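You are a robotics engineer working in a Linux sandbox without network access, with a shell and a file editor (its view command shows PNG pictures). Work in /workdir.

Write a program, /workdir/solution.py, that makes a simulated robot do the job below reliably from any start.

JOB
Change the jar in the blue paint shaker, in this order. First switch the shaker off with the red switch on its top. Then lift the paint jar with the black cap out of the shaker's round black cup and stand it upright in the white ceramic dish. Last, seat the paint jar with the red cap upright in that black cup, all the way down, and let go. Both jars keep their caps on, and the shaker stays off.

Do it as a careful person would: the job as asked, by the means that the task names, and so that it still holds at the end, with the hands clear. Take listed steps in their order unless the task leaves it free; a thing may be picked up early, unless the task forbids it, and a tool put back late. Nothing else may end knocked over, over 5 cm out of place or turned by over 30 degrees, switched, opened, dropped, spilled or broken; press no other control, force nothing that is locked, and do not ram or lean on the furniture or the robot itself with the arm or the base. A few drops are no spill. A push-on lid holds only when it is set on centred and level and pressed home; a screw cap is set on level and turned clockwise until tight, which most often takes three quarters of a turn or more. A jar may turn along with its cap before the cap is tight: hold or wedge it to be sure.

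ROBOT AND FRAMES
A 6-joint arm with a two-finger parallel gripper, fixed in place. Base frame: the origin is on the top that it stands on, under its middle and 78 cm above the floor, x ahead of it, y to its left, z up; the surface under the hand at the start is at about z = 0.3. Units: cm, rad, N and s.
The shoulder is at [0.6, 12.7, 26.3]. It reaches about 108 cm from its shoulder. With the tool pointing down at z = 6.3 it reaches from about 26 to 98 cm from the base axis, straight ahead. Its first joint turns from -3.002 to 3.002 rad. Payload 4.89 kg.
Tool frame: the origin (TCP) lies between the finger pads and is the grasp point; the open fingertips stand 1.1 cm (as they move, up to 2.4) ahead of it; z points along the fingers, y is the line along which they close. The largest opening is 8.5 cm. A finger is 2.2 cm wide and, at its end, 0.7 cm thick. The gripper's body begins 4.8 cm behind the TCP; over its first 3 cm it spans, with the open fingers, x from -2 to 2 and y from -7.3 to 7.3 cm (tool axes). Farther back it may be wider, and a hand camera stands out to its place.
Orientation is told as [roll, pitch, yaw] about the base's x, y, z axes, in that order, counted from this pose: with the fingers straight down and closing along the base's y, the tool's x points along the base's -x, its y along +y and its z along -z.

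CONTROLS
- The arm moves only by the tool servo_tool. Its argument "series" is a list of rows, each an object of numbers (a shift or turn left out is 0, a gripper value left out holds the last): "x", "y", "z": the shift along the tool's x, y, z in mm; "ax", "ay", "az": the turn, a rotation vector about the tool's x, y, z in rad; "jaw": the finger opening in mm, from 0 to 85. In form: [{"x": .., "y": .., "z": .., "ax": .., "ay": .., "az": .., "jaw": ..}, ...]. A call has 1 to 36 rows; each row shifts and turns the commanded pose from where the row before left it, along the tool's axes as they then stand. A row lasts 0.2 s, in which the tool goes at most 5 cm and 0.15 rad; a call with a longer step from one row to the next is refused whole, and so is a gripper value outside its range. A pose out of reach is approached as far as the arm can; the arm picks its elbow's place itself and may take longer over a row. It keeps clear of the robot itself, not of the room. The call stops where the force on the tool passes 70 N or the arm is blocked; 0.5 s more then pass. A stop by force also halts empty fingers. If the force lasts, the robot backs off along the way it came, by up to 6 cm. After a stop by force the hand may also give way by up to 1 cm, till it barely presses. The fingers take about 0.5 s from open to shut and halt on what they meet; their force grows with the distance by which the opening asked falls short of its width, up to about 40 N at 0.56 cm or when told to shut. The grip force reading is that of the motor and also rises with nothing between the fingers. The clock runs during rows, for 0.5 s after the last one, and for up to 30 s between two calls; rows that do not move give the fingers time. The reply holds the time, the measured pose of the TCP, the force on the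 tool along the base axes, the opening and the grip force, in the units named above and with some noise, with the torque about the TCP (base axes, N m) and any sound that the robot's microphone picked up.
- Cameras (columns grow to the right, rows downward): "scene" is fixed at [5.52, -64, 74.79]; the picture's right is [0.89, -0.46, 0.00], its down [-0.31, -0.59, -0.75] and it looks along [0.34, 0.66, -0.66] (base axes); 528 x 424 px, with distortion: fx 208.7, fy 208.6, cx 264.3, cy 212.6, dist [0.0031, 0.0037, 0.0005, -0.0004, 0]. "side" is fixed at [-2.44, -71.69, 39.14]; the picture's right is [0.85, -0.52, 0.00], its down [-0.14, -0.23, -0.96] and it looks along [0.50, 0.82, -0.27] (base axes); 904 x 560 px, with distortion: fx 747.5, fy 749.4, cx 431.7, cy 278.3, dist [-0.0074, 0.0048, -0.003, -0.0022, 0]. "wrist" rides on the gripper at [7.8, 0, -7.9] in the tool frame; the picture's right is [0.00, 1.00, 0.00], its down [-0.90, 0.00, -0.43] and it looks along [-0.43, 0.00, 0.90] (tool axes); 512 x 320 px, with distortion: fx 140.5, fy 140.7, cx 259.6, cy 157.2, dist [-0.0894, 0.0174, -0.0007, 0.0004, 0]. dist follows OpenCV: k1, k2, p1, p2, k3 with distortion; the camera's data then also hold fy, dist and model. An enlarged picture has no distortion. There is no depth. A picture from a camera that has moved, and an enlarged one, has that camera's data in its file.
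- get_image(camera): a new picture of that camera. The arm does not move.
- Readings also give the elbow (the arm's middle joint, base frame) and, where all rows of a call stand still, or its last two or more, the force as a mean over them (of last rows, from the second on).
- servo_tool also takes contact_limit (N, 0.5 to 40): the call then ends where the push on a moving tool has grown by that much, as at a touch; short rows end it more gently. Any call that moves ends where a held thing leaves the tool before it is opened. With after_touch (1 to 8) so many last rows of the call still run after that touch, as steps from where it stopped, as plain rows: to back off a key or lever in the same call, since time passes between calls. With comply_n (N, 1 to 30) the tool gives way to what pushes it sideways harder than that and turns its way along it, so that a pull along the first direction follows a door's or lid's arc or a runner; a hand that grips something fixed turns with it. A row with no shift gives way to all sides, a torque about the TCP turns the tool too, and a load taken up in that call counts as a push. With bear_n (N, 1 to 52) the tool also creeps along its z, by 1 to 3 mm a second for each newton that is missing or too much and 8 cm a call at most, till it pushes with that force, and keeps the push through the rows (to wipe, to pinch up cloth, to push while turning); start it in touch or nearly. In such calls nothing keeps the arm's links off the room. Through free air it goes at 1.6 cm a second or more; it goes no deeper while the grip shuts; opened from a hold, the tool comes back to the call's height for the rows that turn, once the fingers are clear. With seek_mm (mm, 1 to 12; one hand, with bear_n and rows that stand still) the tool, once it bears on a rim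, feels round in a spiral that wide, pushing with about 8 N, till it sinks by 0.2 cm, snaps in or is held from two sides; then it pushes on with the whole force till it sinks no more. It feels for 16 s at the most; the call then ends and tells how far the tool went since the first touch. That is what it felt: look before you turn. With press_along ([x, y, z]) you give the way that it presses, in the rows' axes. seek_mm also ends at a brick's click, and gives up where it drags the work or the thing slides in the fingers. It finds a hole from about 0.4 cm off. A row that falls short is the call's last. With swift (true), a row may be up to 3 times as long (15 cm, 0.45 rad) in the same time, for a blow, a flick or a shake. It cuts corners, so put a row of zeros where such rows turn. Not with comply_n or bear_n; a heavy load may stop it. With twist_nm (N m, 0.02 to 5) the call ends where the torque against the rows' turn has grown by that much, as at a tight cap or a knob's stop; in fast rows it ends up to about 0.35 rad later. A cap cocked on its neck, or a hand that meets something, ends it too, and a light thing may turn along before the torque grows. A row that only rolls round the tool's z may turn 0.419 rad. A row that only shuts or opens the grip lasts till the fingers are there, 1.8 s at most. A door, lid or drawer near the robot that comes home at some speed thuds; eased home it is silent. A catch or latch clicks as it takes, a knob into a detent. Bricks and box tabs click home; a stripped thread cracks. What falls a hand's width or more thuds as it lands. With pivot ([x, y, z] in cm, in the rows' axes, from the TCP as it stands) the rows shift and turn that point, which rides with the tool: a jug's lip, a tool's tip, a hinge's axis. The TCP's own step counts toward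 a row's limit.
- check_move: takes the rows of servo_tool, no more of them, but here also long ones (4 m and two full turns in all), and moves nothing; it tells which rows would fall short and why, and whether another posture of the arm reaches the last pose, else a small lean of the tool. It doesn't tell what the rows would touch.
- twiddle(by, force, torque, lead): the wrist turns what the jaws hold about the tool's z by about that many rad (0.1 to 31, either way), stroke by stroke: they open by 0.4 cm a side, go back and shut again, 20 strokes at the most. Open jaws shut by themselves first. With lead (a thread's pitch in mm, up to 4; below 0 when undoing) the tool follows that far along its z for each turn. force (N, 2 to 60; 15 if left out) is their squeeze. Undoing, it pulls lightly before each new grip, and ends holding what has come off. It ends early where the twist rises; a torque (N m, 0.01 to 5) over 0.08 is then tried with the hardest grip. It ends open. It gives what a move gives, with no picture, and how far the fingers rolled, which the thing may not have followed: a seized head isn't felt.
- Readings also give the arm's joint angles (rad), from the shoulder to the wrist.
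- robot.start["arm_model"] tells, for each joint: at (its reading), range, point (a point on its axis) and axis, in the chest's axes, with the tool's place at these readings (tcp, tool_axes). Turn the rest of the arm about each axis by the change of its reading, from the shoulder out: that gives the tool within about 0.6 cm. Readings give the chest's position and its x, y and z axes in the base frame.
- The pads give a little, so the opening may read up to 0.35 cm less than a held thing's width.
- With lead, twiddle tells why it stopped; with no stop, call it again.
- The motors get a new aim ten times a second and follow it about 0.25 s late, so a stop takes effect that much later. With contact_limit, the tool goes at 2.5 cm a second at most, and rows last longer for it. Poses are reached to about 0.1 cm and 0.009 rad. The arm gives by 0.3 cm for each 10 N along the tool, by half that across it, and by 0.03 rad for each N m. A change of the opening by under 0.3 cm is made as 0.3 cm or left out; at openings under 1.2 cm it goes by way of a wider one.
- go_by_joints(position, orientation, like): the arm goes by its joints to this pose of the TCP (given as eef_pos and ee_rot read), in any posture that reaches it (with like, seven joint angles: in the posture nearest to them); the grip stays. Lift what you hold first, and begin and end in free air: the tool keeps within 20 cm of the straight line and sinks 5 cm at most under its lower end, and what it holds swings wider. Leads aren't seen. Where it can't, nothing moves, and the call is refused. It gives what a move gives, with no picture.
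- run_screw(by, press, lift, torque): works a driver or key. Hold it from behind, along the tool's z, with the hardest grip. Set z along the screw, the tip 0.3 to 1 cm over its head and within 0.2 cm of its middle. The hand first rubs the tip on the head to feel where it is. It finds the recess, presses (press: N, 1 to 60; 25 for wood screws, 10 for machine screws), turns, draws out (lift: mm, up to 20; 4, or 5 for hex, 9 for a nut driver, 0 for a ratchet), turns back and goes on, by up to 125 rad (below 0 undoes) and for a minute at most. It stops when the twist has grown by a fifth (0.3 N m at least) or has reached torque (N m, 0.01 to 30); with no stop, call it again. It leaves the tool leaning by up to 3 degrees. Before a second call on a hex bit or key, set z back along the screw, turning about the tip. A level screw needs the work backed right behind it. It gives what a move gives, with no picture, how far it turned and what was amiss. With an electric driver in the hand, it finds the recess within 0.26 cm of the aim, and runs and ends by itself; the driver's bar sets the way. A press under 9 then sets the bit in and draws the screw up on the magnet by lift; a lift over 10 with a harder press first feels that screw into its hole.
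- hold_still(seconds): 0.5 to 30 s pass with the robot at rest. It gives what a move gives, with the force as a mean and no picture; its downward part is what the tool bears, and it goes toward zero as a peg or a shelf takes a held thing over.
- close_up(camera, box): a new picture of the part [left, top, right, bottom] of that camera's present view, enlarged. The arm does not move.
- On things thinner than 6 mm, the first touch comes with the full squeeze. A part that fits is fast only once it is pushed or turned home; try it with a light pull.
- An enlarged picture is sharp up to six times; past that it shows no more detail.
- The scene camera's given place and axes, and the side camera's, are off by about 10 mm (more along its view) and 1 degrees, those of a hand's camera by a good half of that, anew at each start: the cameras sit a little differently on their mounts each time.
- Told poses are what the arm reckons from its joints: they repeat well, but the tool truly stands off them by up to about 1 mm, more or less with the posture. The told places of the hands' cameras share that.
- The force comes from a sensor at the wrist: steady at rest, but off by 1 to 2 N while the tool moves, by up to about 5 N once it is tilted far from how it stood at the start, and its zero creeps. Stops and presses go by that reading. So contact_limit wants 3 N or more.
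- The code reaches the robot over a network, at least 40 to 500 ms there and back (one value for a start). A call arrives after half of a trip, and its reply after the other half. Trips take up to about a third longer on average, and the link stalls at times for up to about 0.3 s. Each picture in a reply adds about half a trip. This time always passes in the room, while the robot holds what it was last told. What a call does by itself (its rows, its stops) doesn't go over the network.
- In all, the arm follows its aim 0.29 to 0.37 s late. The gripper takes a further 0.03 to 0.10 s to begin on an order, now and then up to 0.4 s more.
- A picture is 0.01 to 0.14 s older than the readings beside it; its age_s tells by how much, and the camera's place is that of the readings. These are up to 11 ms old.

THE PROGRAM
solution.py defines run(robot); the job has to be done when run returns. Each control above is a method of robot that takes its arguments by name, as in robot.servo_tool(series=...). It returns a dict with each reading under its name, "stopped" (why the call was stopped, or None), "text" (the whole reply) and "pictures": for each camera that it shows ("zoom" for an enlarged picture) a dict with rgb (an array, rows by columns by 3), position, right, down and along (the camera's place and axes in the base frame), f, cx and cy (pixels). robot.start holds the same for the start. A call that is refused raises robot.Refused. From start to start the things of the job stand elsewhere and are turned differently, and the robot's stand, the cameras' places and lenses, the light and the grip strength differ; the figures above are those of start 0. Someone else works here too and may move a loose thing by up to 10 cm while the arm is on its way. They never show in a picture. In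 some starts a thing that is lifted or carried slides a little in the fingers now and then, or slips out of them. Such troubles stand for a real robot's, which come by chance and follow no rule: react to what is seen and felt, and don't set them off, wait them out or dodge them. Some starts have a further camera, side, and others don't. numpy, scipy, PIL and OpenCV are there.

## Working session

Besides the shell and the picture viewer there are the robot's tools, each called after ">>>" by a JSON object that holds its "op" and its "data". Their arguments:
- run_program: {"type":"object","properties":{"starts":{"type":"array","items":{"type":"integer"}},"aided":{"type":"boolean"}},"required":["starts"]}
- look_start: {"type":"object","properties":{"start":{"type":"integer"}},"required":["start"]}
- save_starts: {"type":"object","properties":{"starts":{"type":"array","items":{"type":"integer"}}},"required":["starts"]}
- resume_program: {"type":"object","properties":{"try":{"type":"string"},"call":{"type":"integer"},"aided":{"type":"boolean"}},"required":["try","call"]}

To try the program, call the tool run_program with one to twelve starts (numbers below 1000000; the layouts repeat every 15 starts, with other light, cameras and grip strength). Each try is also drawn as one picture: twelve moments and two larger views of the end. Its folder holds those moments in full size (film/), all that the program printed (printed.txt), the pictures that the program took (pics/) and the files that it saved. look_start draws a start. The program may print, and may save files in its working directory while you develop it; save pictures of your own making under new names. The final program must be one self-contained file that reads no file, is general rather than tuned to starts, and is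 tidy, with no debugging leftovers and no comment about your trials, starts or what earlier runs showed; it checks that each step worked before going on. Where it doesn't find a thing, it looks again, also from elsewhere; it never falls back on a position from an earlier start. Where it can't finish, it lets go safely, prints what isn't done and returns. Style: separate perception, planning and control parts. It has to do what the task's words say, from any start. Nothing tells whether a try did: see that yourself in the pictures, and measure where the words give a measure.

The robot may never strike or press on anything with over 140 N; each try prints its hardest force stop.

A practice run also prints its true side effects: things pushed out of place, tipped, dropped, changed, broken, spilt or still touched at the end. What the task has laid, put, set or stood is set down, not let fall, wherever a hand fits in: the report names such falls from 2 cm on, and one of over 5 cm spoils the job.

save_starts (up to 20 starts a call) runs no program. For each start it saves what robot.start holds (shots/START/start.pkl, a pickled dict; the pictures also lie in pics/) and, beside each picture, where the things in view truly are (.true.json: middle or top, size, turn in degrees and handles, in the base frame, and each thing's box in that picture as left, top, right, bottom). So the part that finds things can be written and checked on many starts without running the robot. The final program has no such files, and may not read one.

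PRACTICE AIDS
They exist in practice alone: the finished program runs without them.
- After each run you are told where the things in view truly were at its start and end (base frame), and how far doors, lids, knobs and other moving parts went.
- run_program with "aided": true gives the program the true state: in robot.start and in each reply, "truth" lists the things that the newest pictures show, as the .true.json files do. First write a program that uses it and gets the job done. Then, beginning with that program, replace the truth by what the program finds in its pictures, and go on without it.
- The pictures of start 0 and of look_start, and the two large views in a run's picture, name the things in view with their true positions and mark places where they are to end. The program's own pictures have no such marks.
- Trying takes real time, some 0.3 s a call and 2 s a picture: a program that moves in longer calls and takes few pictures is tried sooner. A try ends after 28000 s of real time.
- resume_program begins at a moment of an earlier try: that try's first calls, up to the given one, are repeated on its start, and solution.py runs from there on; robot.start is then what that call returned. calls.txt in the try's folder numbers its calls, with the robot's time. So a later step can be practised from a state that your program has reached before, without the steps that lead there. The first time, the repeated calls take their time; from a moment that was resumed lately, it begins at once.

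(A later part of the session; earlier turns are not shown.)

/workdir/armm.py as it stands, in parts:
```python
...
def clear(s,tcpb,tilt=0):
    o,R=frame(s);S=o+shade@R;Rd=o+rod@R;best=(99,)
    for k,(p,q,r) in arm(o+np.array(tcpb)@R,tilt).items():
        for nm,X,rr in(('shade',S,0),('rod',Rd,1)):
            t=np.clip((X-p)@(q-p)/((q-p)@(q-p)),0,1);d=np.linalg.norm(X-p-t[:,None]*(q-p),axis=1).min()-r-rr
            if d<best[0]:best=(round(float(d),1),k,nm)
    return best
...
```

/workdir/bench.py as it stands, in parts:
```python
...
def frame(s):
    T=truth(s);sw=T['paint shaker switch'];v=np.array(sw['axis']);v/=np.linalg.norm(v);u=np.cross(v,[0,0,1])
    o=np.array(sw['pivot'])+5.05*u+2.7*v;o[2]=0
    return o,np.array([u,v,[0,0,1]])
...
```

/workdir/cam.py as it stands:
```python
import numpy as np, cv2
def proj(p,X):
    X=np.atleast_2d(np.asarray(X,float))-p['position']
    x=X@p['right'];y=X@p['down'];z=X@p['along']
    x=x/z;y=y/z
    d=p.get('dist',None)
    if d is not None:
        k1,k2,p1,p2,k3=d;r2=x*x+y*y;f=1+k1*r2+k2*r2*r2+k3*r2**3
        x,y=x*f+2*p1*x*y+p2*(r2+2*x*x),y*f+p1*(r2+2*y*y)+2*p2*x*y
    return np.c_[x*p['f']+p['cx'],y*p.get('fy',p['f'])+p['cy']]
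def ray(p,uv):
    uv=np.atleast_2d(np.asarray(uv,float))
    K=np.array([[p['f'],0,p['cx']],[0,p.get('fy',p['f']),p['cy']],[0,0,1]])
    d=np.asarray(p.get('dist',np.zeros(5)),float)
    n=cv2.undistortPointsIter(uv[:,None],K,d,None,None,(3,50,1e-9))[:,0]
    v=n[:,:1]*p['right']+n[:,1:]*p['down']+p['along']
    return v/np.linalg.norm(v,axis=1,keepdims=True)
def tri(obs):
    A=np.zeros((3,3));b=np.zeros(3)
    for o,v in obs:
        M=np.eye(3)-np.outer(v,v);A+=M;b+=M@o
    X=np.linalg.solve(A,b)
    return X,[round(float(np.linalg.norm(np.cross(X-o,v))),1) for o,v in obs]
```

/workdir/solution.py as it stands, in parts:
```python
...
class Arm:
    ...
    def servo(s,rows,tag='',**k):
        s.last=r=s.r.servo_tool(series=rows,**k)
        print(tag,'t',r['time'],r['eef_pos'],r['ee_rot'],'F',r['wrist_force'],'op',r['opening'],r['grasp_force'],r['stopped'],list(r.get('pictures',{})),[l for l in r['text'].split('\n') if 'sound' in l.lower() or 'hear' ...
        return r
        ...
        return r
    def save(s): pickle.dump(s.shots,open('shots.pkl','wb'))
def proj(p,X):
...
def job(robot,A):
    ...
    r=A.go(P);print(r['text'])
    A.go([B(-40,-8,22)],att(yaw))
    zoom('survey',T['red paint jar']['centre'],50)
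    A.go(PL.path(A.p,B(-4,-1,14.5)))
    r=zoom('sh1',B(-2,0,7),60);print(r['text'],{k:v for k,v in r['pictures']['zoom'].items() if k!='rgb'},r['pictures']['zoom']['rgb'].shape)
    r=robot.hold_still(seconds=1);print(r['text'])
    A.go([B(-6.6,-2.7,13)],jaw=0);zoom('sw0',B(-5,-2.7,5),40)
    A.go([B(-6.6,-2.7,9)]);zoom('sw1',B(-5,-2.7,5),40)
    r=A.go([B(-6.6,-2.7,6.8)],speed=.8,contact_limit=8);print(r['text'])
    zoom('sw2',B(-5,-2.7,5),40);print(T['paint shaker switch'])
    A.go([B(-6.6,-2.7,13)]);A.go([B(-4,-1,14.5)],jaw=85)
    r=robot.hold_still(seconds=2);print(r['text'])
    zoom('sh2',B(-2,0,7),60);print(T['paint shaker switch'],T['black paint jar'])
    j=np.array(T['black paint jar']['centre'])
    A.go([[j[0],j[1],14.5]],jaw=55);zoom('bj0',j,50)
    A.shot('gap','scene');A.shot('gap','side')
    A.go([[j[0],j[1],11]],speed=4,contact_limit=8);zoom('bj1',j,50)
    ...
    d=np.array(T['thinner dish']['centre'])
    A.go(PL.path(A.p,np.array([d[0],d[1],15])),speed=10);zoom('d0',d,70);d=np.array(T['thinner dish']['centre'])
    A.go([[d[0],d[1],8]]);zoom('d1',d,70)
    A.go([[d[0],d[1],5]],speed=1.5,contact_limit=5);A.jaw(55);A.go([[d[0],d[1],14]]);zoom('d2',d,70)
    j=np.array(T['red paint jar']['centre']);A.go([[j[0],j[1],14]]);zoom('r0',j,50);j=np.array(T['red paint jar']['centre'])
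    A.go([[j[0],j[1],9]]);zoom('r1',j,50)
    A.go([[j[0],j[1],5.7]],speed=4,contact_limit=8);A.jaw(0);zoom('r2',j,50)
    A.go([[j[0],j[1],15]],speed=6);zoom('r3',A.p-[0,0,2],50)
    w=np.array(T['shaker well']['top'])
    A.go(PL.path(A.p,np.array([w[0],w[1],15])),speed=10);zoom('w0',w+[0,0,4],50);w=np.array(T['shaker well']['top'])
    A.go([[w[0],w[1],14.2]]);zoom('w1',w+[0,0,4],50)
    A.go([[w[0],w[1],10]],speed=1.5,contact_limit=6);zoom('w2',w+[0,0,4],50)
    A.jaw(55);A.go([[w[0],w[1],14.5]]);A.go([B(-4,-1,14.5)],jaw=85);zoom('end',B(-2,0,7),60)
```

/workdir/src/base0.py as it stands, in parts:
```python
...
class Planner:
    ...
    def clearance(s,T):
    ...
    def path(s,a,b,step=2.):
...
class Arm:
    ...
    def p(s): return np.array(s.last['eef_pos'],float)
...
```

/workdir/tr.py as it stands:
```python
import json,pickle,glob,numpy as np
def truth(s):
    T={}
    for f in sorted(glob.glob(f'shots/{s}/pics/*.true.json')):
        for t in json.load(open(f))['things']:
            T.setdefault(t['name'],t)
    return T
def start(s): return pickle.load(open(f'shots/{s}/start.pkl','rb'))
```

View /workdir/v/a.png

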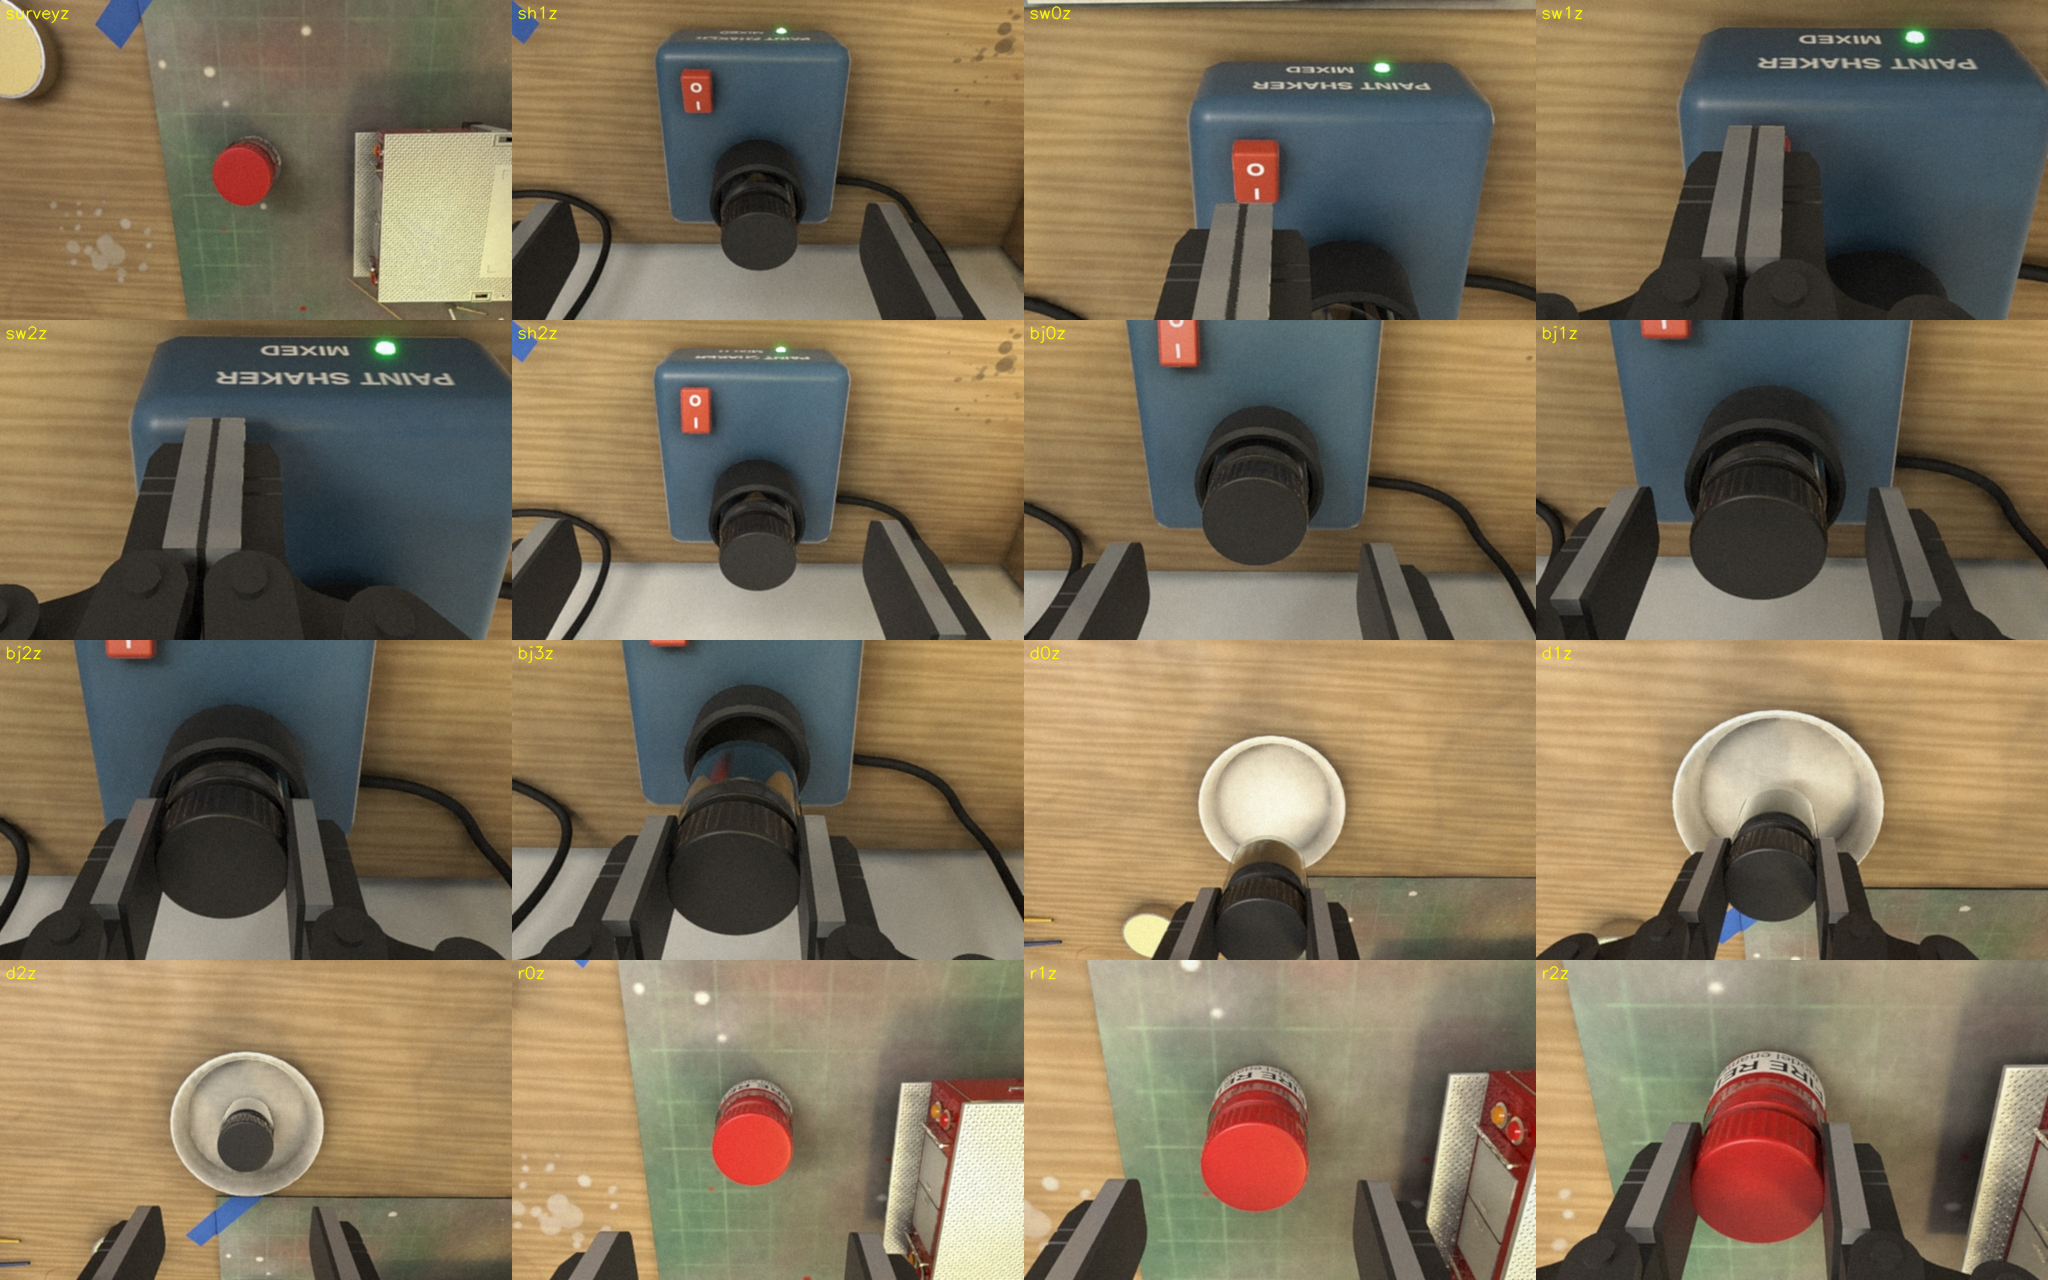

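View /workdir/v/b.png

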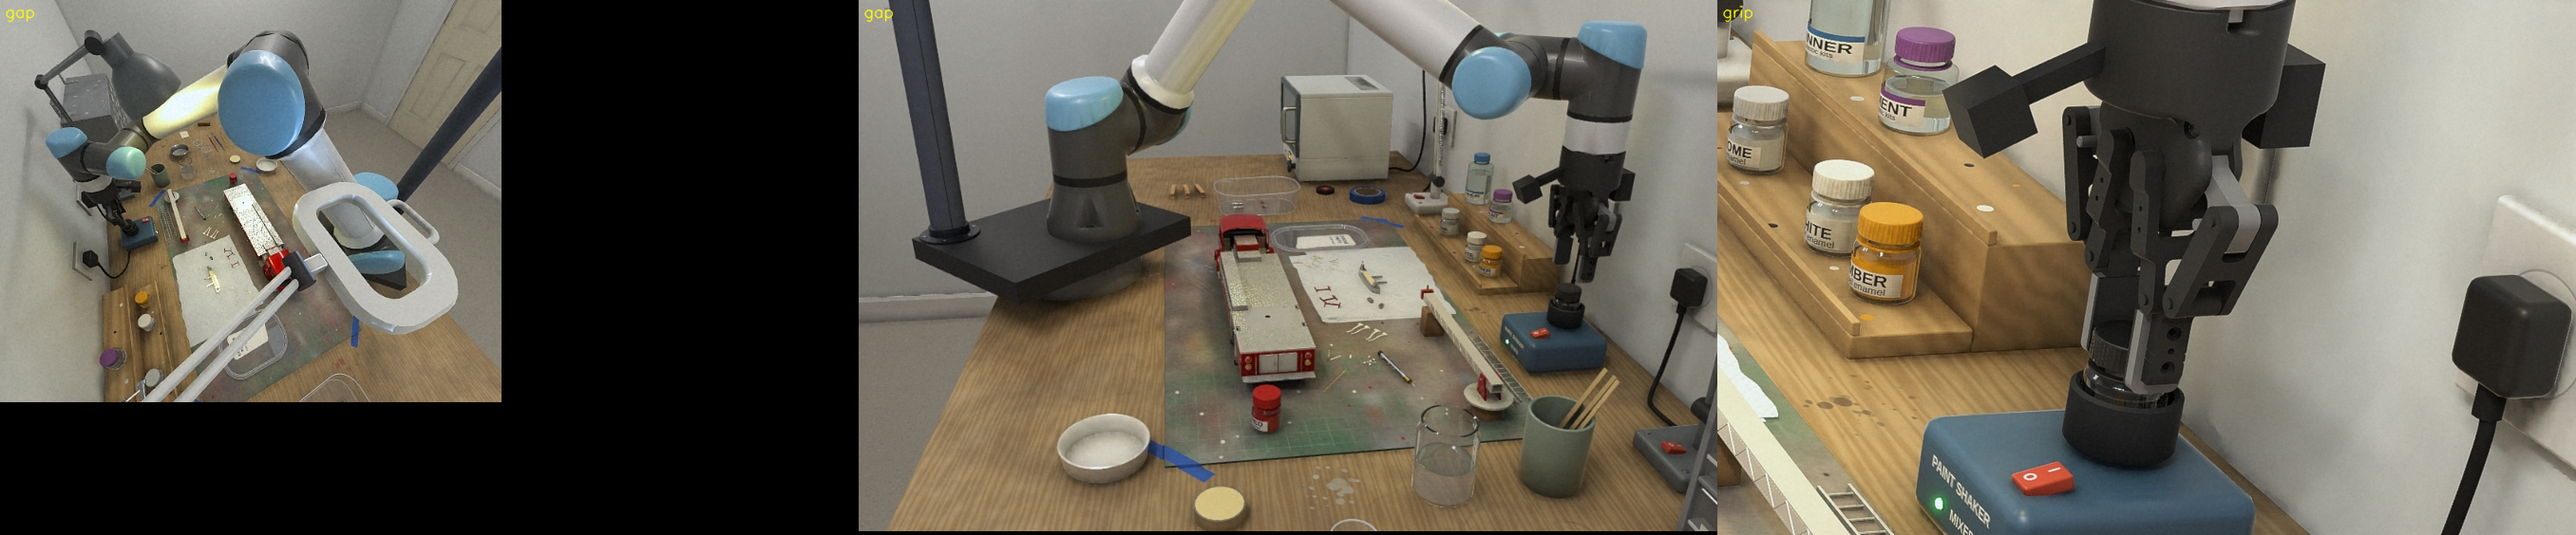

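>>> {"op": "save_starts", "data": {"starts": [30,31,32,33,34,35,36,37,38,39,40,41,42,43,44,45,46,47,48,49]}}

```text
shots/30: start.pkl, pics/000_scene.true.json, pics/000_wrist.true.json, pics/000_side.true.json
shots/31: start.pkl, pics/000_scene.true.json, pics/000_wrist.true.json, pics/000_side.true.json
shots/32: start.pkl, pics/000_scene.true.json, pics/000_wrist.true.json, pics/000_side.true.json
shots/33: start.pkl, pics/000_scene.true.json, pics/000_wrist.true.json, pics/000_side.true.json
shots/34: start.pkl, pics/000_scene.true.json, pics/000_wrist.true.json, pics/000_side.true.json
shots/35: start.pkl, pics/000_scene.true.json, pics/000_wrist.true.json, pics/000_side.true.json
shots/36: start.pkl, pics/000_scene.true.json, pics/000_wrist.true.json, pics/000_side.true.json
shots/37: start.pkl, pics/000_scene.true.json, pics/000_wrist.true.json, pics/000_side.true.json
shots/38: start.pkl, pics/000_scene.true.json, pics/000_wrist.true.json, pics/000_side.true.json
shots/39: start.pkl, pics/000_scene.true.json, pics/000_wrist.true.json, pics/000_side.true.json
shots/40: start.pkl, pics/000_scene.true.json, pics/000_wrist.true.json, pics/000_side.true.json
shots/41: start.pkl, pics/000_scene.true.json, pics/000_wrist.true.json, pics/000_side.true.json
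shots/42: start.pkl, pics/000_scene.true.json, pics/000_wrist.true.json, pics/000_side.true.json
shots/43: start.pkl, pics/000_scene.true.json, pics/000_wrist.true.json, pics/000_side.true.json
shots/44: start.pkl, pics/000_scene.true.json, pics/000_wrist.true.json, pics/000_side.true.json
shots/45: start.pkl, pics/000_scene.true.json, pics/000_wrist.true.json, pics/000_side.true.json
shots/46: start.pkl, pics/000_scene.true.json, pics/000_wrist.true.json, pics/000_side.true.json
shots/47: start.pkl, pics/000_scene.true.json, pics/000_wrist.true.json, pics/000_side.true.json
shots/48: start.pkl, pics/000_scene.true.json, pics/000_wrist.true.json, pics/000_side.true.json
shots/49: start.pkl, pics/000_scene.true.json, pics/000_wrist.true.json, pics/000_side.true.json
```

>>> {"op": "save_starts", "data": {"starts": [50,51,52,53,54,55,56,57,58,59,60,61,62,63,64,65,66,67,68,69]}}

```text
shots/50: start.pkl, pics/000_scene.true.json, pics/000_wrist.true.json, pics/000_side.true.json
shots/51: start.pkl, pics/000_scene.true.json, pics/000_wrist.true.json, pics/000_side.true.json
shots/52: start.pkl, pics/000_scene.true.json, pics/000_wrist.true.json, pics/000_side.true.json
shots/53: start.pkl, pics/000_scene.true.json, pics/000_wrist.true.json, pics/000_side.true.json
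shots/54: start.pkl, pics/000_scene.true.json, pics/000_wrist.true.json, pics/000_side.true.json
shots/55: start.pkl, pics/000_scene.true.json, pics/000_wrist.true.json, pics/000_side.true.json
shots/56: start.pkl, pics/000_scene.true.json, pics/000_wrist.true.json, pics/000_side.true.json
shots/57: start.pkl, pics/000_scene.true.json, pics/000_wrist.true.json, pics/000_side.true.json
shots/58: start.pkl, pics/000_scene.true.json, pics/000_wrist.true.json, pics/000_side.true.json
shots/59: start.pkl, pics/000_scene.true.json, pics/000_wrist.true.json, pics/000_side.true.json
shots/60: start.pkl, pics/000_scene.true.json, pics/000_wrist.true.json, pics/000_side.true.json
shots/61: start.pkl, pics/000_scene.true.json, pics/000_wrist.true.json, pics/000_side.true.json
shots/62: start.pkl, pics/000_scene.true.json, pics/000_wrist.true.json, pics/000_side.true.json
shots/63: start.pkl, pics/000_scene.true.json, pics/000_wrist.true.json, pics/000_side.true.json
shots/64: start.pkl, pics/000_scene.true.json, pics/000_wrist.true.json, pics/000_side.true.json
shots/65: start.pkl, pics/000_scene.true.json, pics/000_wrist.true.json, pics/000_side.true.json
shots/66: start.pkl, pics/000_scene.true.json, pics/000_wrist.true.json, pics/000_side.true.json
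shots/67: start.pkl, pics/000_scene.true.json, pics/000_wrist.true.json, pics/000_side.true.json
shots/68: start.pkl, pics/000_scene.true.json, pics/000_wrist.true.json, pics/000_side.true.json
shots/69: start.pkl, pics/000_scene.true.json, pics/000_wrist.true.json, pics/000_side.true.json
```

>>> {"op": "save_starts", "data": {"starts": [70,71,72,73,74,75,76,77,78,79,80,81,82,83,84,85,86,87,88,89]}}

```text
shots/70: start.pkl, pics/000_scene.true.json, pics/000_wrist.true.json, pics/000_side.true.json
shots/71: start.pkl, pics/000_scene.true.json, pics/000_wrist.true.json, pics/000_side.true.json
shots/72: start.pkl, pics/000_scene.true.json, pics/000_wrist.true.json, pics/000_side.true.json
shots/73: start.pkl, pics/000_scene.true.json, pics/000_wrist.true.json, pics/000_side.true.json
shots/74: start.pkl, pics/000_scene.true.json, pics/000_wrist.true.json, pics/000_side.true.json
shots/75: start.pkl, pics/000_scene.true.json, pics/000_wrist.true.json, pics/000_side.true.json
shots/76: start.pkl, pics/000_scene.true.json, pics/000_wrist.true.json, pics/000_side.true.json
shots/77: start.pkl, pics/000_scene.true.json, pics/000_wrist.true.json, pics/000_side.true.json
shots/78: start.pkl, pics/000_scene.true.json, pics/000_wrist.true.json, pics/000_side.true.json
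shots/79: start.pkl, pics/000_scene.true.json, pics/000_wrist.true.json, pics/000_side.true.json
shots/80: start.pkl, pics/000_scene.true.json, pics/000_wrist.true.json, pics/000_side.true.json
shots/81: start.pkl, pics/000_scene.true.json, pics/000_wrist.true.json, pics/000_side.true.json
shots/82: start.pkl, pics/000_scene.true.json, pics/000_wrist.true.json, pics/000_side.true.json
shots/83: start.pkl, pics/000_scene.true.json, pics/000_wrist.true.json, pics/000_side.true.json
shots/84: start.pkl, pics/000_scene.true.json, pics/000_wrist.true.json, pics/000_side.true.json
shots/85: start.pkl, pics/000_scene.true.json, pics/000_wrist.true.json, pics/000_side.true.json
shots/86: start.pkl, pics/000_scene.true.json, pics/000_wrist.true.json, pics/000_side.true.json
shots/87: start.pkl, pics/000_scene.true.json, pics/000_wrist.true.json, pics/000_side.true.json
shots/88: start.pkl, pics/000_scene.true.json, pics/000_wrist.true.json, pics/000_side.true.json
shots/89: start.pkl, pics/000_scene.true.json, pics/000_wrist.true.json, pics/000_side.true.json
```

```bash
cd /workdir; cat > /tmp/t3.py <<'E'
import sys,time;sys.path[:0]=['/workdir','/workdir/src']
from base0 import *
import bench,armm
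L=[];M=[]
for s in range(90):
    o,R=bench.frame(s);PL=Planner(o,R);a=np.array(bench.start(s)['eef_pos']);C,r=PL.C,PL.r
    PL.C,PL.r=C[39:],r[39:];m=PL.clearance(a)[0]
    PL.C,PL.r=C[:39],r[:39];l=PL.clearance(a)[0]
    t=(R@(a-o)).round().tolist();L.append((round(l,1),armm.clear(s,R@(a-o))[:2],s,t));M.append((round(float(m),1),s,t))
for x in sorted(L)[:14]:print(x)
for x in sorted(M)[:14]:print(x)
print([s for s in range(90) if 'side' not in bench.start(s)['pictures']])
E
python3 /tmp/t3.py
```

```text
Traceback (most recent call last):
  File "/tmp/t3.py", line 6, in <module>
    o,R=bench.frame(s);PL=Planner(o,R);a=np.array(bench.start(s)['eef_pos']);C,r=PL.C,PL.r
        ~~~~~~~~~~~^^^
  File "/workdir/bench.py", line 4, in frame
    T=truth(s);sw=T['paint shaker switch'];v=np.array(sw['axis']);v/=np.linalg.norm(v);u=np.cross(v,[0,0,1])
                  ~^^^^^^^^^^^^^^^^^^^^^^^
KeyError: 'paint shaker switch'
```

```bash
cd /workdir; sed -i "s/T=truth(s);sw=T\['paint shaker switch'\]/T=truth(s%15);sw=T['paint shaker switch']/" bench.py; python3 /tmp/t3.py; python3 -c "
from tr import *
for s in range(90):
    T=truth(s)
    m=[n for n in ['paint shaker switch','black paint jar','thinner dish','red paint jar'] if n not in T]
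    if m: print(s,m)
    if 'paint shaker switch' in T and T['paint shaker switch']['pivot']!=truth(s%15)['paint shaker switch']['pivot']: print('diff',s)
"
```

```text
(np.float64(-1.1), (-0.2, 'w3'), 27, [-29.0, 2.0, 41.0])
(np.float64(-0.8), (-0.5, 'w2'), 16, [-20.0, -2.0, 38.0])
(np.float64(-0.6), (-0.9, 'w3'), 81, [-28.0, 2.0, 32.0])
(np.float64(-0.6), (1.2, 'w3'), 7, [-15.0, 18.0, 40.0])
(np.float64(-0.5), (2.9, 'w3'), 76, [-29.0, -3.0, 41.0])
(np.float64(0.8), (0.4, 'w3'), 56, [-27.0, 16.0, 36.0])
(np.float64(0.8), (0.6, 'w3'), 34, [-21.0, 19.0, 34.0])
(np.float64(0.9), (0.8, 'w3'), 46, [-20.0, 19.0, 37.0])
(np.float64(1.1), (0.8, 'w3'), 37, [-31.0, 3.0, 36.0])
(np.float64(1.2), (0.8, 'w3'), 1, [-30.0, 1.0, 36.0])
(np.float64(1.2), (0.9, 'w3'), 38, [-27.0, 17.0, 36.0])
(np.float64(1.4), (1.0, 'w3'), 71, [-31.0, 13.0, 36.0])
(np.float64(1.8), (1.3, 'w3'), 11, [-32.0, 10.0, 38.0])
(np.float64(1.8), (1.5, 'w3'), 50, [-33.0, 8.0, 34.0])
(0.0, 21, [-42.0, 2.0, 38.0])
(0.7, 8, [-46.0, -1.0, 30.0])
(0.7, 49, [-21.0, 38.0, 37.0])
(0.7, 84, [-49.0, -4.0, 38.0])
(0.9, 28, [-44.0, -2.0, 31.0])
(1.2, 27, [-29.0, 2.0, 41.0])
(1.3, 1, [-30.0, 1.0, 36.0])
(1.3, 81, [-28.0, 2.0, 32.0])
(1.4, 63, [-52.0, -6.0, 35.0])
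(1.5, 64, [-31.0, -0.0, 31.0])
(1.6, 18, [-47.0, -6.0, 36.0])
(1.6, 78, [-33.0, -2.0, 33.0])
(1.7, 16, [-20.0, -2.0, 38.0])
(1.7, 76, [-29.0, -3.0, 41.0])
[]
diff 37
52 ['paint shaker switch']
diff 67
diff 82
```

```bash
cd /workdir; python3 -c "
from tr import *
for s in range(90):
    T=truth(s)
    k=lambda n:T[n].get('pivot',T[n].get('centre'))[:2] if n in T else None
    if s%15==7 or s>=30 and k('thinner dish')!=truth(s%15)['thinner dish']['centre'][:2]: print(s,k('paint shaker switch'),k('red paint jar'),k('thinner dish'),truth(s%15)['thinner dish']['centre'][:2],start(s)['eef_pos'])
"
```

```text
7 [70.5, 21.4] [50.2, -12.0] [20.2, -27.8] [20.2, -27.8] [48.94, 28.61, 39.69]
22 [70.5, 21.4] [50.2, -12.0] [20.2, -27.8] [20.2, -27.8] [39.98, 37.11, 31.5]
37 [70.5, 21.5] [50.2, -12.0] [20.2, -27.8] [20.2, -27.8] [47.71, 7.08, 35.63]
48 [74.0, 17.9] [53.7, -15.6] [47.3, -36.6] [47.3, -36.5] [40.68, -20.97, 31.49]
52 None [50.2, -12.0] [20.2, -27.8] [20.2, -27.8] [37.17, 11.01, 39.79]
67 [70.5, 21.5] [50.2, -12.0] [20.2, -27.8] [20.2, -27.8] [35.53, 15.6, 34.86]
82 [70.5, 21.5] [50.2, -12.0] [20.2, -27.8] [20.2, -27.8] [29.17, 40.22, 33.25]
```

```bash
cd /workdir/src; cat > plan.py <<'E'


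# ---------------------------------------------------------------- planning

class Pose:
    """A place of the TCP, with the hand's heading and its lean away from plumb."""

    def __init__(self, place, yaw, lean=0.0):
        self.place, self.yaw, self.lean = np.array(place, float), yaw, lean

    @classmethod
    def gripping(cls, point, yaw, lean, in_tool=GRIP_POINT):
        """The pose that brings a point given in the tool's frame to a point of the room."""
        return cls(point - tool_axes(yaw, lean) @ in_tool, yaw, lean)

    @property
    def axes(self):
        return tool_axes(self.yaw, self.lean)

    def shifted(self, by):
        return Pose(self.place + by, self.yaw, self.lean)

    def row(self):
        return np.r_[self.place, self.yaw, self.lean]


def beads(corners, radius, gap=3.0):
    """Spheres (x, y, z, radius) strung along a line of corners."""
    corners = np.array(corners, float)
    runs = [np.linspace(a, b, int(norm(b - a) / gap) + 1, endpoint=False)
            for a, b in zip(corners, corners[1:])]
    middles = np.vstack(runs + [corners[-1:]])
    return np.c_[middles, np.full(len(middles), radius)]


def overhead_fittings():
    """The bench's lamp and magnifier as spheres in the shaker's frame."""
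    mouth, axis = np.array([-21.5, 8.0, 52.5]), unit([0.40, -0.17, 0.90])
    a = unit(np.cross(axis, [0, 1, 0]))
    turn = np.linspace(0, 2 * np.pi, 13)[:, None]
    rim = mouth + 1.4 * axis + 4.5 * (np.cos(turn) * a + np.sin(turn) * np.cross(axis, a))
    lens = [(-45.7, 55), (-45.7, 43.1), (-44.7, 40.8), (-42.4, 39.8),
            (-37.2, 39.8), (-34.9, 40.8), (-33.9, 43.1), (-33.9, 55)]
    return np.vstack([
        beads(rim, 1.9), beads([mouth + 4 * axis], 5.2), beads([mouth + 8 * axis, mouth + 11 * axis], 2.8),
        beads([(-15.5, 5.5, 62), (4.4, -24.3, 47.4), (4, -25, 10)], 1.8, 4.0),
        beads([(u, v, 47.4) for u, v in lens], 1.6), beads([(-49.4, 45.5, 47.4), (-49.4, 52, 47.4)], 0.7),
        beads([(-29.4, 48.8, 48.5), (1, 59, 55)], 2.5, 4.0)])


class Planner:
    """Keeps the links and the hand off the fittings, the wall and the robot's own stand."""

    def __init__(self, start, shaker):
        model = start["arm_model"]
        joint = np.array(model["point"]) + start["chest position"]
        side = np.array(model["axis"][1])
        across = lambda v: norm(v - (v @ side) * side)
        self.shoulder = joint[0]
        self.offsets = [(joint[i] - joint[0]) @ side for i in (1, 4, 5)]
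        self.upper, self.fore = across(joint[3] - joint[1]), across(joint[4] - joint[3])
        self.link = abs((joint[6] - joint[5]) @ model["axis"][5])
        self.hand = norm(np.array(model["tcp"]) - model["point"][6]) + abs(joint[5][2] - joint[6][2])
        self.roll_range = model["range"][6]
        self.anchor(shaker)

    def anchor(self, shaker):
        self.shaker = shaker
        self.spheres = overhead_fittings()
        self.spheres[:, :3] = shaker.to_base(self.spheres[:, :3])

    def bearing(self, place):
        return np.arctan2(place[1] - self.shoulder[1], place[0] - self.shoulder[0])

    def _links(self, rows):
        """Capsules of arm and hand at each pose, and whether the joints reach it."""
        axes = tool_axes(rows[:, 3], rows[:, 4])
        at = lambda *p: rows[:, :3] + axes @ np.array(p, float)
        out_upper, out_fore, out_wrist = self.offsets
        wrist = at(0, 0, -self.hand)
        rel = wrist - self.shoulder
        radius = np.hypot(rel[:, 0], rel[:, 1])
        swing = np.arctan2(rel[:, 1], rel[:, 0]) - np.arcsin(out_wrist / np.maximum(radius, out_wrist))
        ahead = np.c_[np.cos(swing), np.sin(swing), 0 * swing]
        side = np.cross(UP, ahead)
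        link = unit(np.cross(axes[:, :, 2], side))
        knee = wrist - self.link * link
        far, high = ((knee - self.shoulder) * ahead).sum(1), knee[:, 2] - self.shoulder[2]
        span = np.hypot(far, high)
        cosine = (self.upper ** 2 + span ** 2 - self.fore ** 2) / (2 * self.upper * span)
        rise = (np.arctan2(high, far) + np.arccos(np.clip(cosine, -1, 1)))[:, None]
        elbow = self.shoulder + self.upper * (np.cos(rise) * ahead + np.sin(rise) * UP)
        arm = [(self.shoulder + out_upper * side, elbow + out_upper * side, 5.0),
               (elbow + (out_upper + 1) * side, elbow + (out_fore + 2) * side, 5.5),
               (elbow + out_fore * side, knee + (out_fore - out_wrist) * side, 3.8),
               (knee + (out_fore - out_wrist - 2) * side, knee, 4.0),
               (knee - link, wrist + link, 4.0)]
        hand = [(at(0, 0, -self.hand - 2), at(0, 0, -7), 4.0)] + [(at(*a), at(*b), r) for a, b, r in HAND_PARTS]
        roll = swing - rows[:, 3]
        reached = (radius > 27) & (span < self.upper + self.fore - 3) \
            & (roll > self.roll_range[0] + 0.3) & (roll < self.roll_range[1] - 0.3)
        return arm, hand, reached

    def clearances(self, rows):
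        """Per pose the least gap of the robot to the fittings, and of the hand to wall and stand."""
        rows = np.atleast_2d(rows)
        arm, hand, reached = self._links(rows)
        middles, radii = self.spheres[:, :3], self.spheres[:, 3]
        above, beside = np.full(len(rows), 99.0), np.full(len(rows), 99.0)
        for a, b, radius in arm + hand:
            v = b - a
            vv = (v * v).sum(1)[:, None]
            wv = v @ middles.T - (a * v).sum(1)[:, None]
            ww = (middles ** 2).sum(1) - 2 * a @ middles.T + (a * a).sum(1)[:, None]
            t = np.clip(wv / vv, 0, 1)
            gap = np.sqrt(np.maximum(ww - 2 * t * wv + t * t * vv, 0)) - radii
            above = np.minimum(above, gap.min(1) - radius)
        for a, b, radius in hand:
            for point in (a, (a + b) / 2, b):
                stand = norm(np.maximum(np.maximum(STAND[0] - point, point - STAND[1]), 0), axis=1)
                body = np.hypot(*(point - self.shoulder)[:, :2].T) - 9.0
                wall = WALL_BEHIND_SHAKER - self.shaker.from_base(point)[:, 0]
                beside = np.minimum(beside, np.minimum(np.minimum(stand, body), wall) - radius)
        return np.where(reached, above, -9.0), beside

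    def clearance(self, rows):
        return np.minimum(*self.clearances(rows))

    def _toll(self, rows):
        return 1 + 60 * np.exp(-np.clip(self.clearance(rows), -6, None) / 1.5)

    def route(self, a, b, step=2.0):
        """Poses from a to b, never lower than both, that trade length against room."""
        def posed(places):
            da, db = norm(places - a.place, axis=1), norm(places - b.place, axis=1)
            t = (da / (da + db + 1e-9))[:, None]
            return np.c_[places, (1 - t) * a.row()[3:] + t * b.row()[3:]]

        def cost(p, q):
            n = int(norm(q - p)) + 2
            return self._toll(posed(np.linspace(p, q, 2 * n + 1)[1::2])).mean() * norm(q - p)

        if norm(b.place - a.place) < 3 * step:
            return [b]
        low = np.minimum(a.place, b.place) - [14, 14, 0]
        high = np.maximum(a.place, b.place) + [14, 14, 3]
        ticks = [a.place[i] + step * np.arange(np.ceil((low[i] - a.place[i]) / step),
                                               np.floor((high[i] - a.place[i]) / step) + 1) for i in range(3)]
        grid = np.stack(np.meshgrid(*ticks, indexing="ij"), -1)
        cell = np.arange(grid[..., 0].size).reshape(grid.shape[:3])
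        grid = grid.reshape(-1, 3)
        toll = self._toll(posed(grid))
        edges = []
        for move in np.array(list(np.ndindex(3, 3, 3))[14:]) - 1:
            i, j = (cell[tuple(slice(max(0, -k), n - max(0, k)) for k, n in zip(way, cell.shape))].ravel()
                    for way in (move, -move))
            edges.append((norm(move) * (toll[i] + toll[j]), i, j))
        weight, i, j = map(np.concatenate, zip(*edges))
        here, goal = (int(np.argmin(norm(grid - p.place, axis=1))) for p in (a, b))
        graph = coo_matrix((weight, (i, j)), shape=(len(grid),) * 2).tocsr()
        toward = dijkstra(graph, directed=False, indices=goal, return_predecessors=True)[1]
        places = [a.place]
        while here != goal:
            here = toward[here]
            places.append(grid[here])
        places[-1] = b.place
        spent = np.r_[0, np.cumsum([cost(p, q) for p, q in zip(places, places[1:])])]
        corners, i = [a.place], 0
        while i < len(places) - 1:
            i = next(j for j in range(len(places) - 1, i, -1)
                     if cost(places[i], places[j]) <= 1.02 * (spent[j] - spent[i]) + 1e-6)
            corners.append(places[i])
        dense = np.vstack([np.linspace(p, q, int(norm(q - p) / step) + 2)[1:] for p, q in zip(corners, corners[1:])])
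        return [Pose(r[:3], r[3], r[4]) for r in posed(dense)]
E
cat > head0.py <<'E'
import numpy as np, cv2, pickle
from numpy.linalg import norm
from scipy.spatial.transform import Rotation
from scipy.sparse import coo_matrix
from scipy.sparse.csgraph import dijkstra
UP=np.array([0,0,1.])
GRIP_POINT=np.array([0,0,1.2]);WALL_BEHIND_SHAKER=11.0
STAND=np.array([[-10.5,-21.5,0],[16,12,10.8]])
HAND_PARTS=[((3.7,0,-11.5),(8.5,0,-9.4),2.4),((-5,0,-8),(-5,0,-10.5),2.2),((0,-5.2,-5.5),(0,5.2,-5.5),2.2),((0,-3.2,-1),(0,3.2,-1),1.6)]
def unit(v):
    v=np.asarray(v,float);return v/norm(v,axis=-1,keepdims=True)
def tool_axes(yaw, lean=0.0):
    yaw, lean = np.broadcast_arrays(yaw, lean)
    ahead = np.stack([np.cos(yaw), np.sin(yaw), 0 * yaw], -1)
    y = np.cross(UP, ahead)
    z = np.sin(lean)[..., None] * ahead - np.cos(lean)[..., None] * UP
    return np.stack([np.cross(y, z), y, z], -1)
class Frame:
    def __init__(s,origin,yaw):
        s.origin=np.array([origin[0],origin[1],0.]);s.yaw=yaw;s.axes=Rotation.from_euler('z',yaw).as_matrix()
    def to_base(s,p): return s.origin+np.asarray(p,float)@s.axes.T
    def from_base(s,p): return (p-s.origin)@s.axes
E
cat head0.py plan.py > p1.py; cd ..; cat > /tmp/t4.py <<'E'
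import sys,time;sys.path[:0]=['/workdir','/workdir/src']
from p1 import *
import bench
np.set_printoptions(linewidth=200,precision=1,suppress=True)
for s in (0,7,2):
    o,R=bench.frame(s);F=Frame(o,np.arctan2(R[0,1],R[0,0]));PL=Planner(bench.start(s),F)
    if s==0: print(PL.offsets,PL.upper,PL.fore,PL.link,PL.hand)
    Y=np.radians(np.arange(-45,91,15))
    for lean in (0,.15,.25,.35):
        rows=np.array([Pose.gripping(F.to_base([0,0,13.2]),F.yaw+y,lean).row() for y in Y]);a,b=PL.clearances(rows);print(s,lean,a,b)
    if s==0:
        print(tool_axes(0.,0.).round(1).tolist())
        for g in ([75.3,23.3,14.5],):
            arm,_,_=PL._links(np.array([[73.71, 19.78, 14.55,.787,0]]));print(arm[2][0])
E
python3 /tmp/t4.py
```

```text
[np.float64(13.798884999999999), np.float64(0.705086999999997), np.float64(13.406256999999998)] 42.50250938537955 39.204632303170015 10.002232000000003 24.21
0 0 [0.1 0.1 0.1 0.1 0.1 0.1 0.1 0.1 0.1 0.1] [5.1 4.5 4.  3.8 4.  4.5 5.1 4.3 3.8 3.6]
0 0.15 [-0.5 -0.3 -0.   0.2  0.5  0.7  0.9  1.1  1.3  1.4] [5.8 5.7 5.4 5.2 5.4 5.7 5.8 4.8 4.  3.6]
0 0.25 [-0.7 -0.3  0.1  0.5  0.9  1.2  1.5  1.8  2.1  2.3] [6.3 6.6 6.3 6.2 6.3 6.6 6.3 5.1 4.2 3.6]
0 0.35 [-0.9 -0.3  0.3  0.8  1.3  1.7  2.1  2.5  2.9  3.3] [6.7 7.5 7.3 7.3 7.3 7.5 6.7 5.4 4.4 3.6]
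[[-1.0, 0.0, 0.0], [0.0, 1.0, 0.0], [0.0, 0.0, -1.0]]
[[32.   3.1 59.8]]
7 0 [2. 2. 2. 2. 2. 2. 2. 2. 2. 2.] [5.1 4.5 4.  3.8 4.  4.5 5.1 4.3 3.8 3.6]
7 0.15 [2.7 2.9 3.1 3.4 3.6 3.8 3.7 3.4 2.9 2.5] [5.8 5.7 5.4 5.2 5.4 5.7 5.8 4.8 4.  3.6]
7 0.25 [2.5 2.8 3.2 3.6 4.  4.3 4.5 4.5 3.9 3.2] [6.3 6.6 6.3 6.2 6.3 6.6 6.3 5.1 4.2 3.6]
7 0.35 [2.3 2.8 3.4 3.9 4.4 4.8 5.1 5.4 4.9 4. ] [6.7 7.5 7.3 7.3 7.3 7.5 6.7 5.4 4.4 3.6]
2 0 [6.1 6.1 6.1 6.1 6.1 6.1 6.1 6.1 6.1 6.1] [5.1 4.5 4.  3.8 4.  4.5 5.1 4.3 3.8 3.6]
2 0.15 [9.2 9.2 9.1 8.9 8.5 8.  7.4 6.7 5.9 5.1] [5.8 5.7 5.4 5.2 5.4 5.7 5.8 4.8 4.  3.6]
2 0.25 [10.4 11.  10.9 10.7 10.2  9.6  8.7  7.6  6.3  4.9] [6.3 6.6 6.3 6.2 6.3 6.6 6.3 5.1 4.2 3.6]
2 0.35 [10.7 10.   9.8 10.3 11.5 10.9  9.9  8.9  7.2  5.3] [6.7 7.5 7.3 7.3 7.3 7.5 6.7 5.4 4.4 3.6]
```

```bash
cd /workdir/src; cat > exp2.py <<'E'
def proj(p,X):
    X=np.atleast_2d(np.asarray(X,float))-p['position']
    x=X@p['right'];y=X@p['down'];z=X@p['along']
    x=x/z;y=y/z
    d=p.get('dist',None)
    if d is not None:
        k1,k2,p1,p2,k3=d;r2=x*x+y*y;f=1+k1*r2+k2*r2*r2+k3*r2**3
        x,y=x*f+2*p1*x*y+p2*(r2+2*x*x),y*f+p1*(r2+2*y*y)+2*p2*x*y
    return np.c_[x*p['f']+p['cx'],y*p.get('fy',p['f'])+p['cy']]
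class Arm:
    def __init__(s,robot):
        s.r=robot;s.last=robot.start;s.shots=[];s.yaw=robot.start['ee_rot'][2];s.lean=0.;s.T={};s.note(robot.start)
        p=robot.start['pictures']['wrist'];s.cam=p;s.cam0=(s.p,s.R)
    def note(s,r):
        t=r.get('truth') or []
        if isinstance(t,dict): t=t.get('things') or sum([v['things'] if isinstance(v,dict) else v for v in t.values() if not isinstance(v,float)],[])
        for x in t:
            o=s.T.get(x['name'])
            if o and x['name'] in('red paint jar','thinner dish') and norm(np.subtract(o['centre'],x['centre']))>.4 and not 3<s.last['opening']<3.6: print('  !! moved',x['name'],o['centre'],x['centre'],x.get('tilt'))
            s.T[x['name']]=x
        return t
    @property
    def p(s): return np.array(s.last['eef_pos'],float)
    @property
    def R(s): return Rotation.from_euler('xyz',s.last['ee_rot']).as_matrix()@tool_axes(0.)
    @property
    def pose(s): return Pose(s.p,s.yaw,s.lean)
    def servo(s,rows,tag='',**k):
        s.last=r=s.r.servo_tool(series=rows,**k)
        print(tag,'t',r['time'],r['eef_pos'],'F',r['wrist_force'],'op',r['opening'],r['grasp_force'],(r['stopped'] or '')[:150],r.get('heard',''))
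        return r
    def go(s,poses,speed=15.,jaw=None,tag='go',**k):
        if isinstance(poses,Pose):poses=[poses]
        Q=np.array([s.pose.row()]+[p.row() for p in poses]);d=np.diff(Q,axis=0)
        acc=np.r_[0,np.cumsum(np.maximum(norm(d[:,:3],axis=1)/(speed*.2),norm(d[:,3:],axis=1)/.12)+1e-9)]
        n=int(acc[-1])+1
        v=np.minimum(np.minimum(np.arange(1,n+3),np.arange(n+2,0,-1))/3,1) if n>2 and 'contact_limit' not in k else np.ones(n);f=np.cumsum(v)/v.sum()
        Q=np.array([np.interp(f*acc[-1],acc,q) for q in Q.T]).T;rows=[];p,R=s.p,s.R
        for q in Q:
            R2=tool_axes(q[3],q[4])
            row=dict(zip(('x','y','z','ax','ay','az'),map(float,np.r_[10*R.T@(q[:3]-p),Rotation.from_matrix(R.T@R2).as_rotvec()])))
            if jaw is not None:row['jaw']=jaw
            rows.append(row);p,R=q[:3],R2
        for i in range(0,len(rows),36):
            r=s.servo(rows[i:i+36],tag,**k)
            if r['stopped']:break
        s.yaw,s.lean=Q[-1,3:]
        return r
    def jaw(s,mm): return s.servo([{'jaw':mm},{},{}],'jaw')
    def keep(s,tag,cam,r,box=None):
        p=list(r['pictures'].values())[0]
        s.shots.append(dict(tag=tag,cam=cam,pic=p,box=box,read={k:v for k,v in s.last.items() if k not in('pictures','truth','arm_model')},truth=s.note(r)))
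        return r
    def shot(s,tag,cam='wrist'): return s.keep(tag,cam,s.r.get_image(camera=cam))
    def zoom(s,tag,X,z,cam='wrist'):
        p=dict(s.r.start['pictures'][cam])
        if cam=='wrist':
            D=s.R@s.cam0[1].T;p['position']=s.p+D@(p['position']-s.cam0[0])
            for k in('right','down','along'):p[k]=D@p[k]
        h,w=p['rgb'].shape[:2];half=np.array([w,h])/2/z;c=np.clip(proj(p,X)[0],half,[w,h]-half)
        box=[int(b) for b in np.r_[c-half,c+half]]
        return s.keep(tag,cam,s.r.close_up(camera=cam,box=box),box)
def run(robot):
    A=Arm(robot)
    try: job(robot,A)
    finally: pickle.dump(A.shots,open('shots.pkl','wb'))
def job(robot,A):
    T=A.T;L=.25
    sw=T['paint shaker switch'];v=unit(sw['axis']);u=np.cross(v,UP);F=Frame(np.array(sw['pivot'])+5.05*u+2.7*v,np.arctan2(u[1],u[0]));B=F.to_base
    PL=Planner(robot.start,F)
    def yaw_at(pt,pref,lift):
        Y=pref+np.radians(np.arange(-120,121,10));c=0
        for z in (0,lift): c=c+PL._toll(np.array([Pose.gripping(pt+z*UP,y,L).row() for y in Y]))
        y=Y[np.argmin(c+4*(Y-pref)**2)];print('yaw',np.degrees(y-pref).round(),np.degrees(y-F.yaw).round());return y
    def C(n): return np.array(T[n].get('centre',T[n].get('top')))
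    def held(tag,n):
        A.zoom(tag,A.p+A.R@[0,0,3],3)
        if n in T: print('   held',tag,(A.R.T@(C(n)-A.p)).round(2),T[n]['tilt'],C(n))
    def carry(tag,n,P):
        r=A.go(P,speed=10,tag=tag);held(tag,n)
        if r['stopped'] or r['opening']<2.5:
            print(r['text']);r=robot.hold_still(seconds=2);print(r.get('heard'));A.shot('lost');A.shot('lost','side');print('LOST',T[n]);return False
        return True
    A.zoom('s_w',B([-2,0,5]),4);A.zoom('s_s',B([-2,0,5]),6,'scene')
    G=B([-42,-18,0]);y0=PL.bearing(G)
    A.go(PL.route(A.pose,Pose(G+24*UP,A.yaw)))
    for i,(dy,le,z) in enumerate(((-.8,0,24),(0,.45,17),(.8,0,24),(0,-.1,14))):
        A.go(Pose(G+z*UP,y0+dy,le));A.shot(f'cal{i}');A.zoom(f'calz{i}',G,2)
    A.go(PL.route(A.pose,Pose(B([-6,-3,14.5]),F.yaw)));A.zoom('sh1',B([-2,0,7]),2.5);A.zoom('sw_on',B([-5,-2.7,5.4]),6)
    A.go(Pose(B([-6.6,-2.7,9]),F.yaw),jaw=0)
    A.go(Pose(B([-6.6,-2.7,7]),F.yaw),speed=.8,contact_limit=8)
    A.go(Pose(B([-6.6,-2.7,12]),F.yaw));A.go(Pose(B([-6,-3,14.5]),F.yaw),jaw=60)
    A.zoom('sw_off',B([-5,-2.7,5.4]),6);A.zoom('sh2',B([-2,0,7]),2.5);print(T['paint shaker switch']['now'])
    j=C('black paint jar');ys=yaw_at(j+2*UP,F.yaw,3.5)
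    A.go(Pose.gripping(j+5*UP,ys,L));A.zoom('bj0',j,3.5);j=C('black paint jar')
    A.go(Pose.gripping(j+2*UP,ys,L),speed=2.5,contact_limit=8);A.zoom('bj1',j,3.5);A.jaw(0);held('bj2','black paint jar')
    if not carry('bj3','black paint jar',Pose.gripping(j+6*UP,ys,L)):return
    d=C('thinner dish');d[2]=0;yd=yaw_at(d+4.7*UP,PL.bearing(d),9)
    if not carry('bj4','black paint jar',PL.route(A.pose,Pose.gripping(d+13.8*UP,yd,L))):return
    A.shot('d0');d=C('thinner dish');d[2]=0;A.zoom('d0z',d,2)
    if not carry('bj5','black paint jar',[Pose.gripping(d+13.8*UP,yd,L),Pose.gripping(d+7*UP,yd,L)]):return
    A.go(Pose.gripping(d+4*UP,yd,L),speed=1.5,contact_limit=4);held('bj6','black paint jar');A.jaw(60);A.go(Pose.gripping(d+13.8*UP,yd,L));A.zoom('d2',d,2.5)
    j=C('red paint jar');yr=yaw_at(j+2*UP,PL.bearing(j),9)
    A.go(PL.route(A.pose,Pose.gripping(j+11.3*UP,yr,L)));A.shot('r0');j=C('red paint jar')
    A.go([Pose.gripping(j+11.3*UP,yr,L),Pose.gripping(j+6*UP,yr,L)]);A.zoom('r1',j,3.5);j=C('red paint jar')
    A.go(Pose.gripping(j+2*UP,yr,L),speed=2.5,contact_limit=8);A.jaw(0);held('rj2','red paint jar')
    if not carry('rj3','red paint jar',Pose.gripping(j+11.3*UP,yr,L)):return
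    w=C('shaker well')
    if not carry('rj4','red paint jar',PL.route(A.pose,Pose.gripping(w+8.2*UP-3*np.array([np.cos(ys),np.sin(ys),0]),ys,L))):return
    A.zoom('w0',w+2*UP,3.5);w=C('shaker well')
    if not carry('rj5','red paint jar',Pose.gripping(w+7.6*UP,ys,L)):return
    A.go(Pose.gripping(w+3.5*UP,ys,L),speed=1.5,contact_limit=5);held('rj6','red paint jar')
    A.jaw(60);A.go(Pose.gripping(w+8*UP,ys,L));A.zoom('end1',w+3*UP,3.5);A.go(Pose(B([-6,-3,14.5]),F.yaw));A.zoom('end2',B([-2,0,7]),2.5)
E
cat head0.py plan.py exp2.py > ../solution.py
```

```text
(no output)
```

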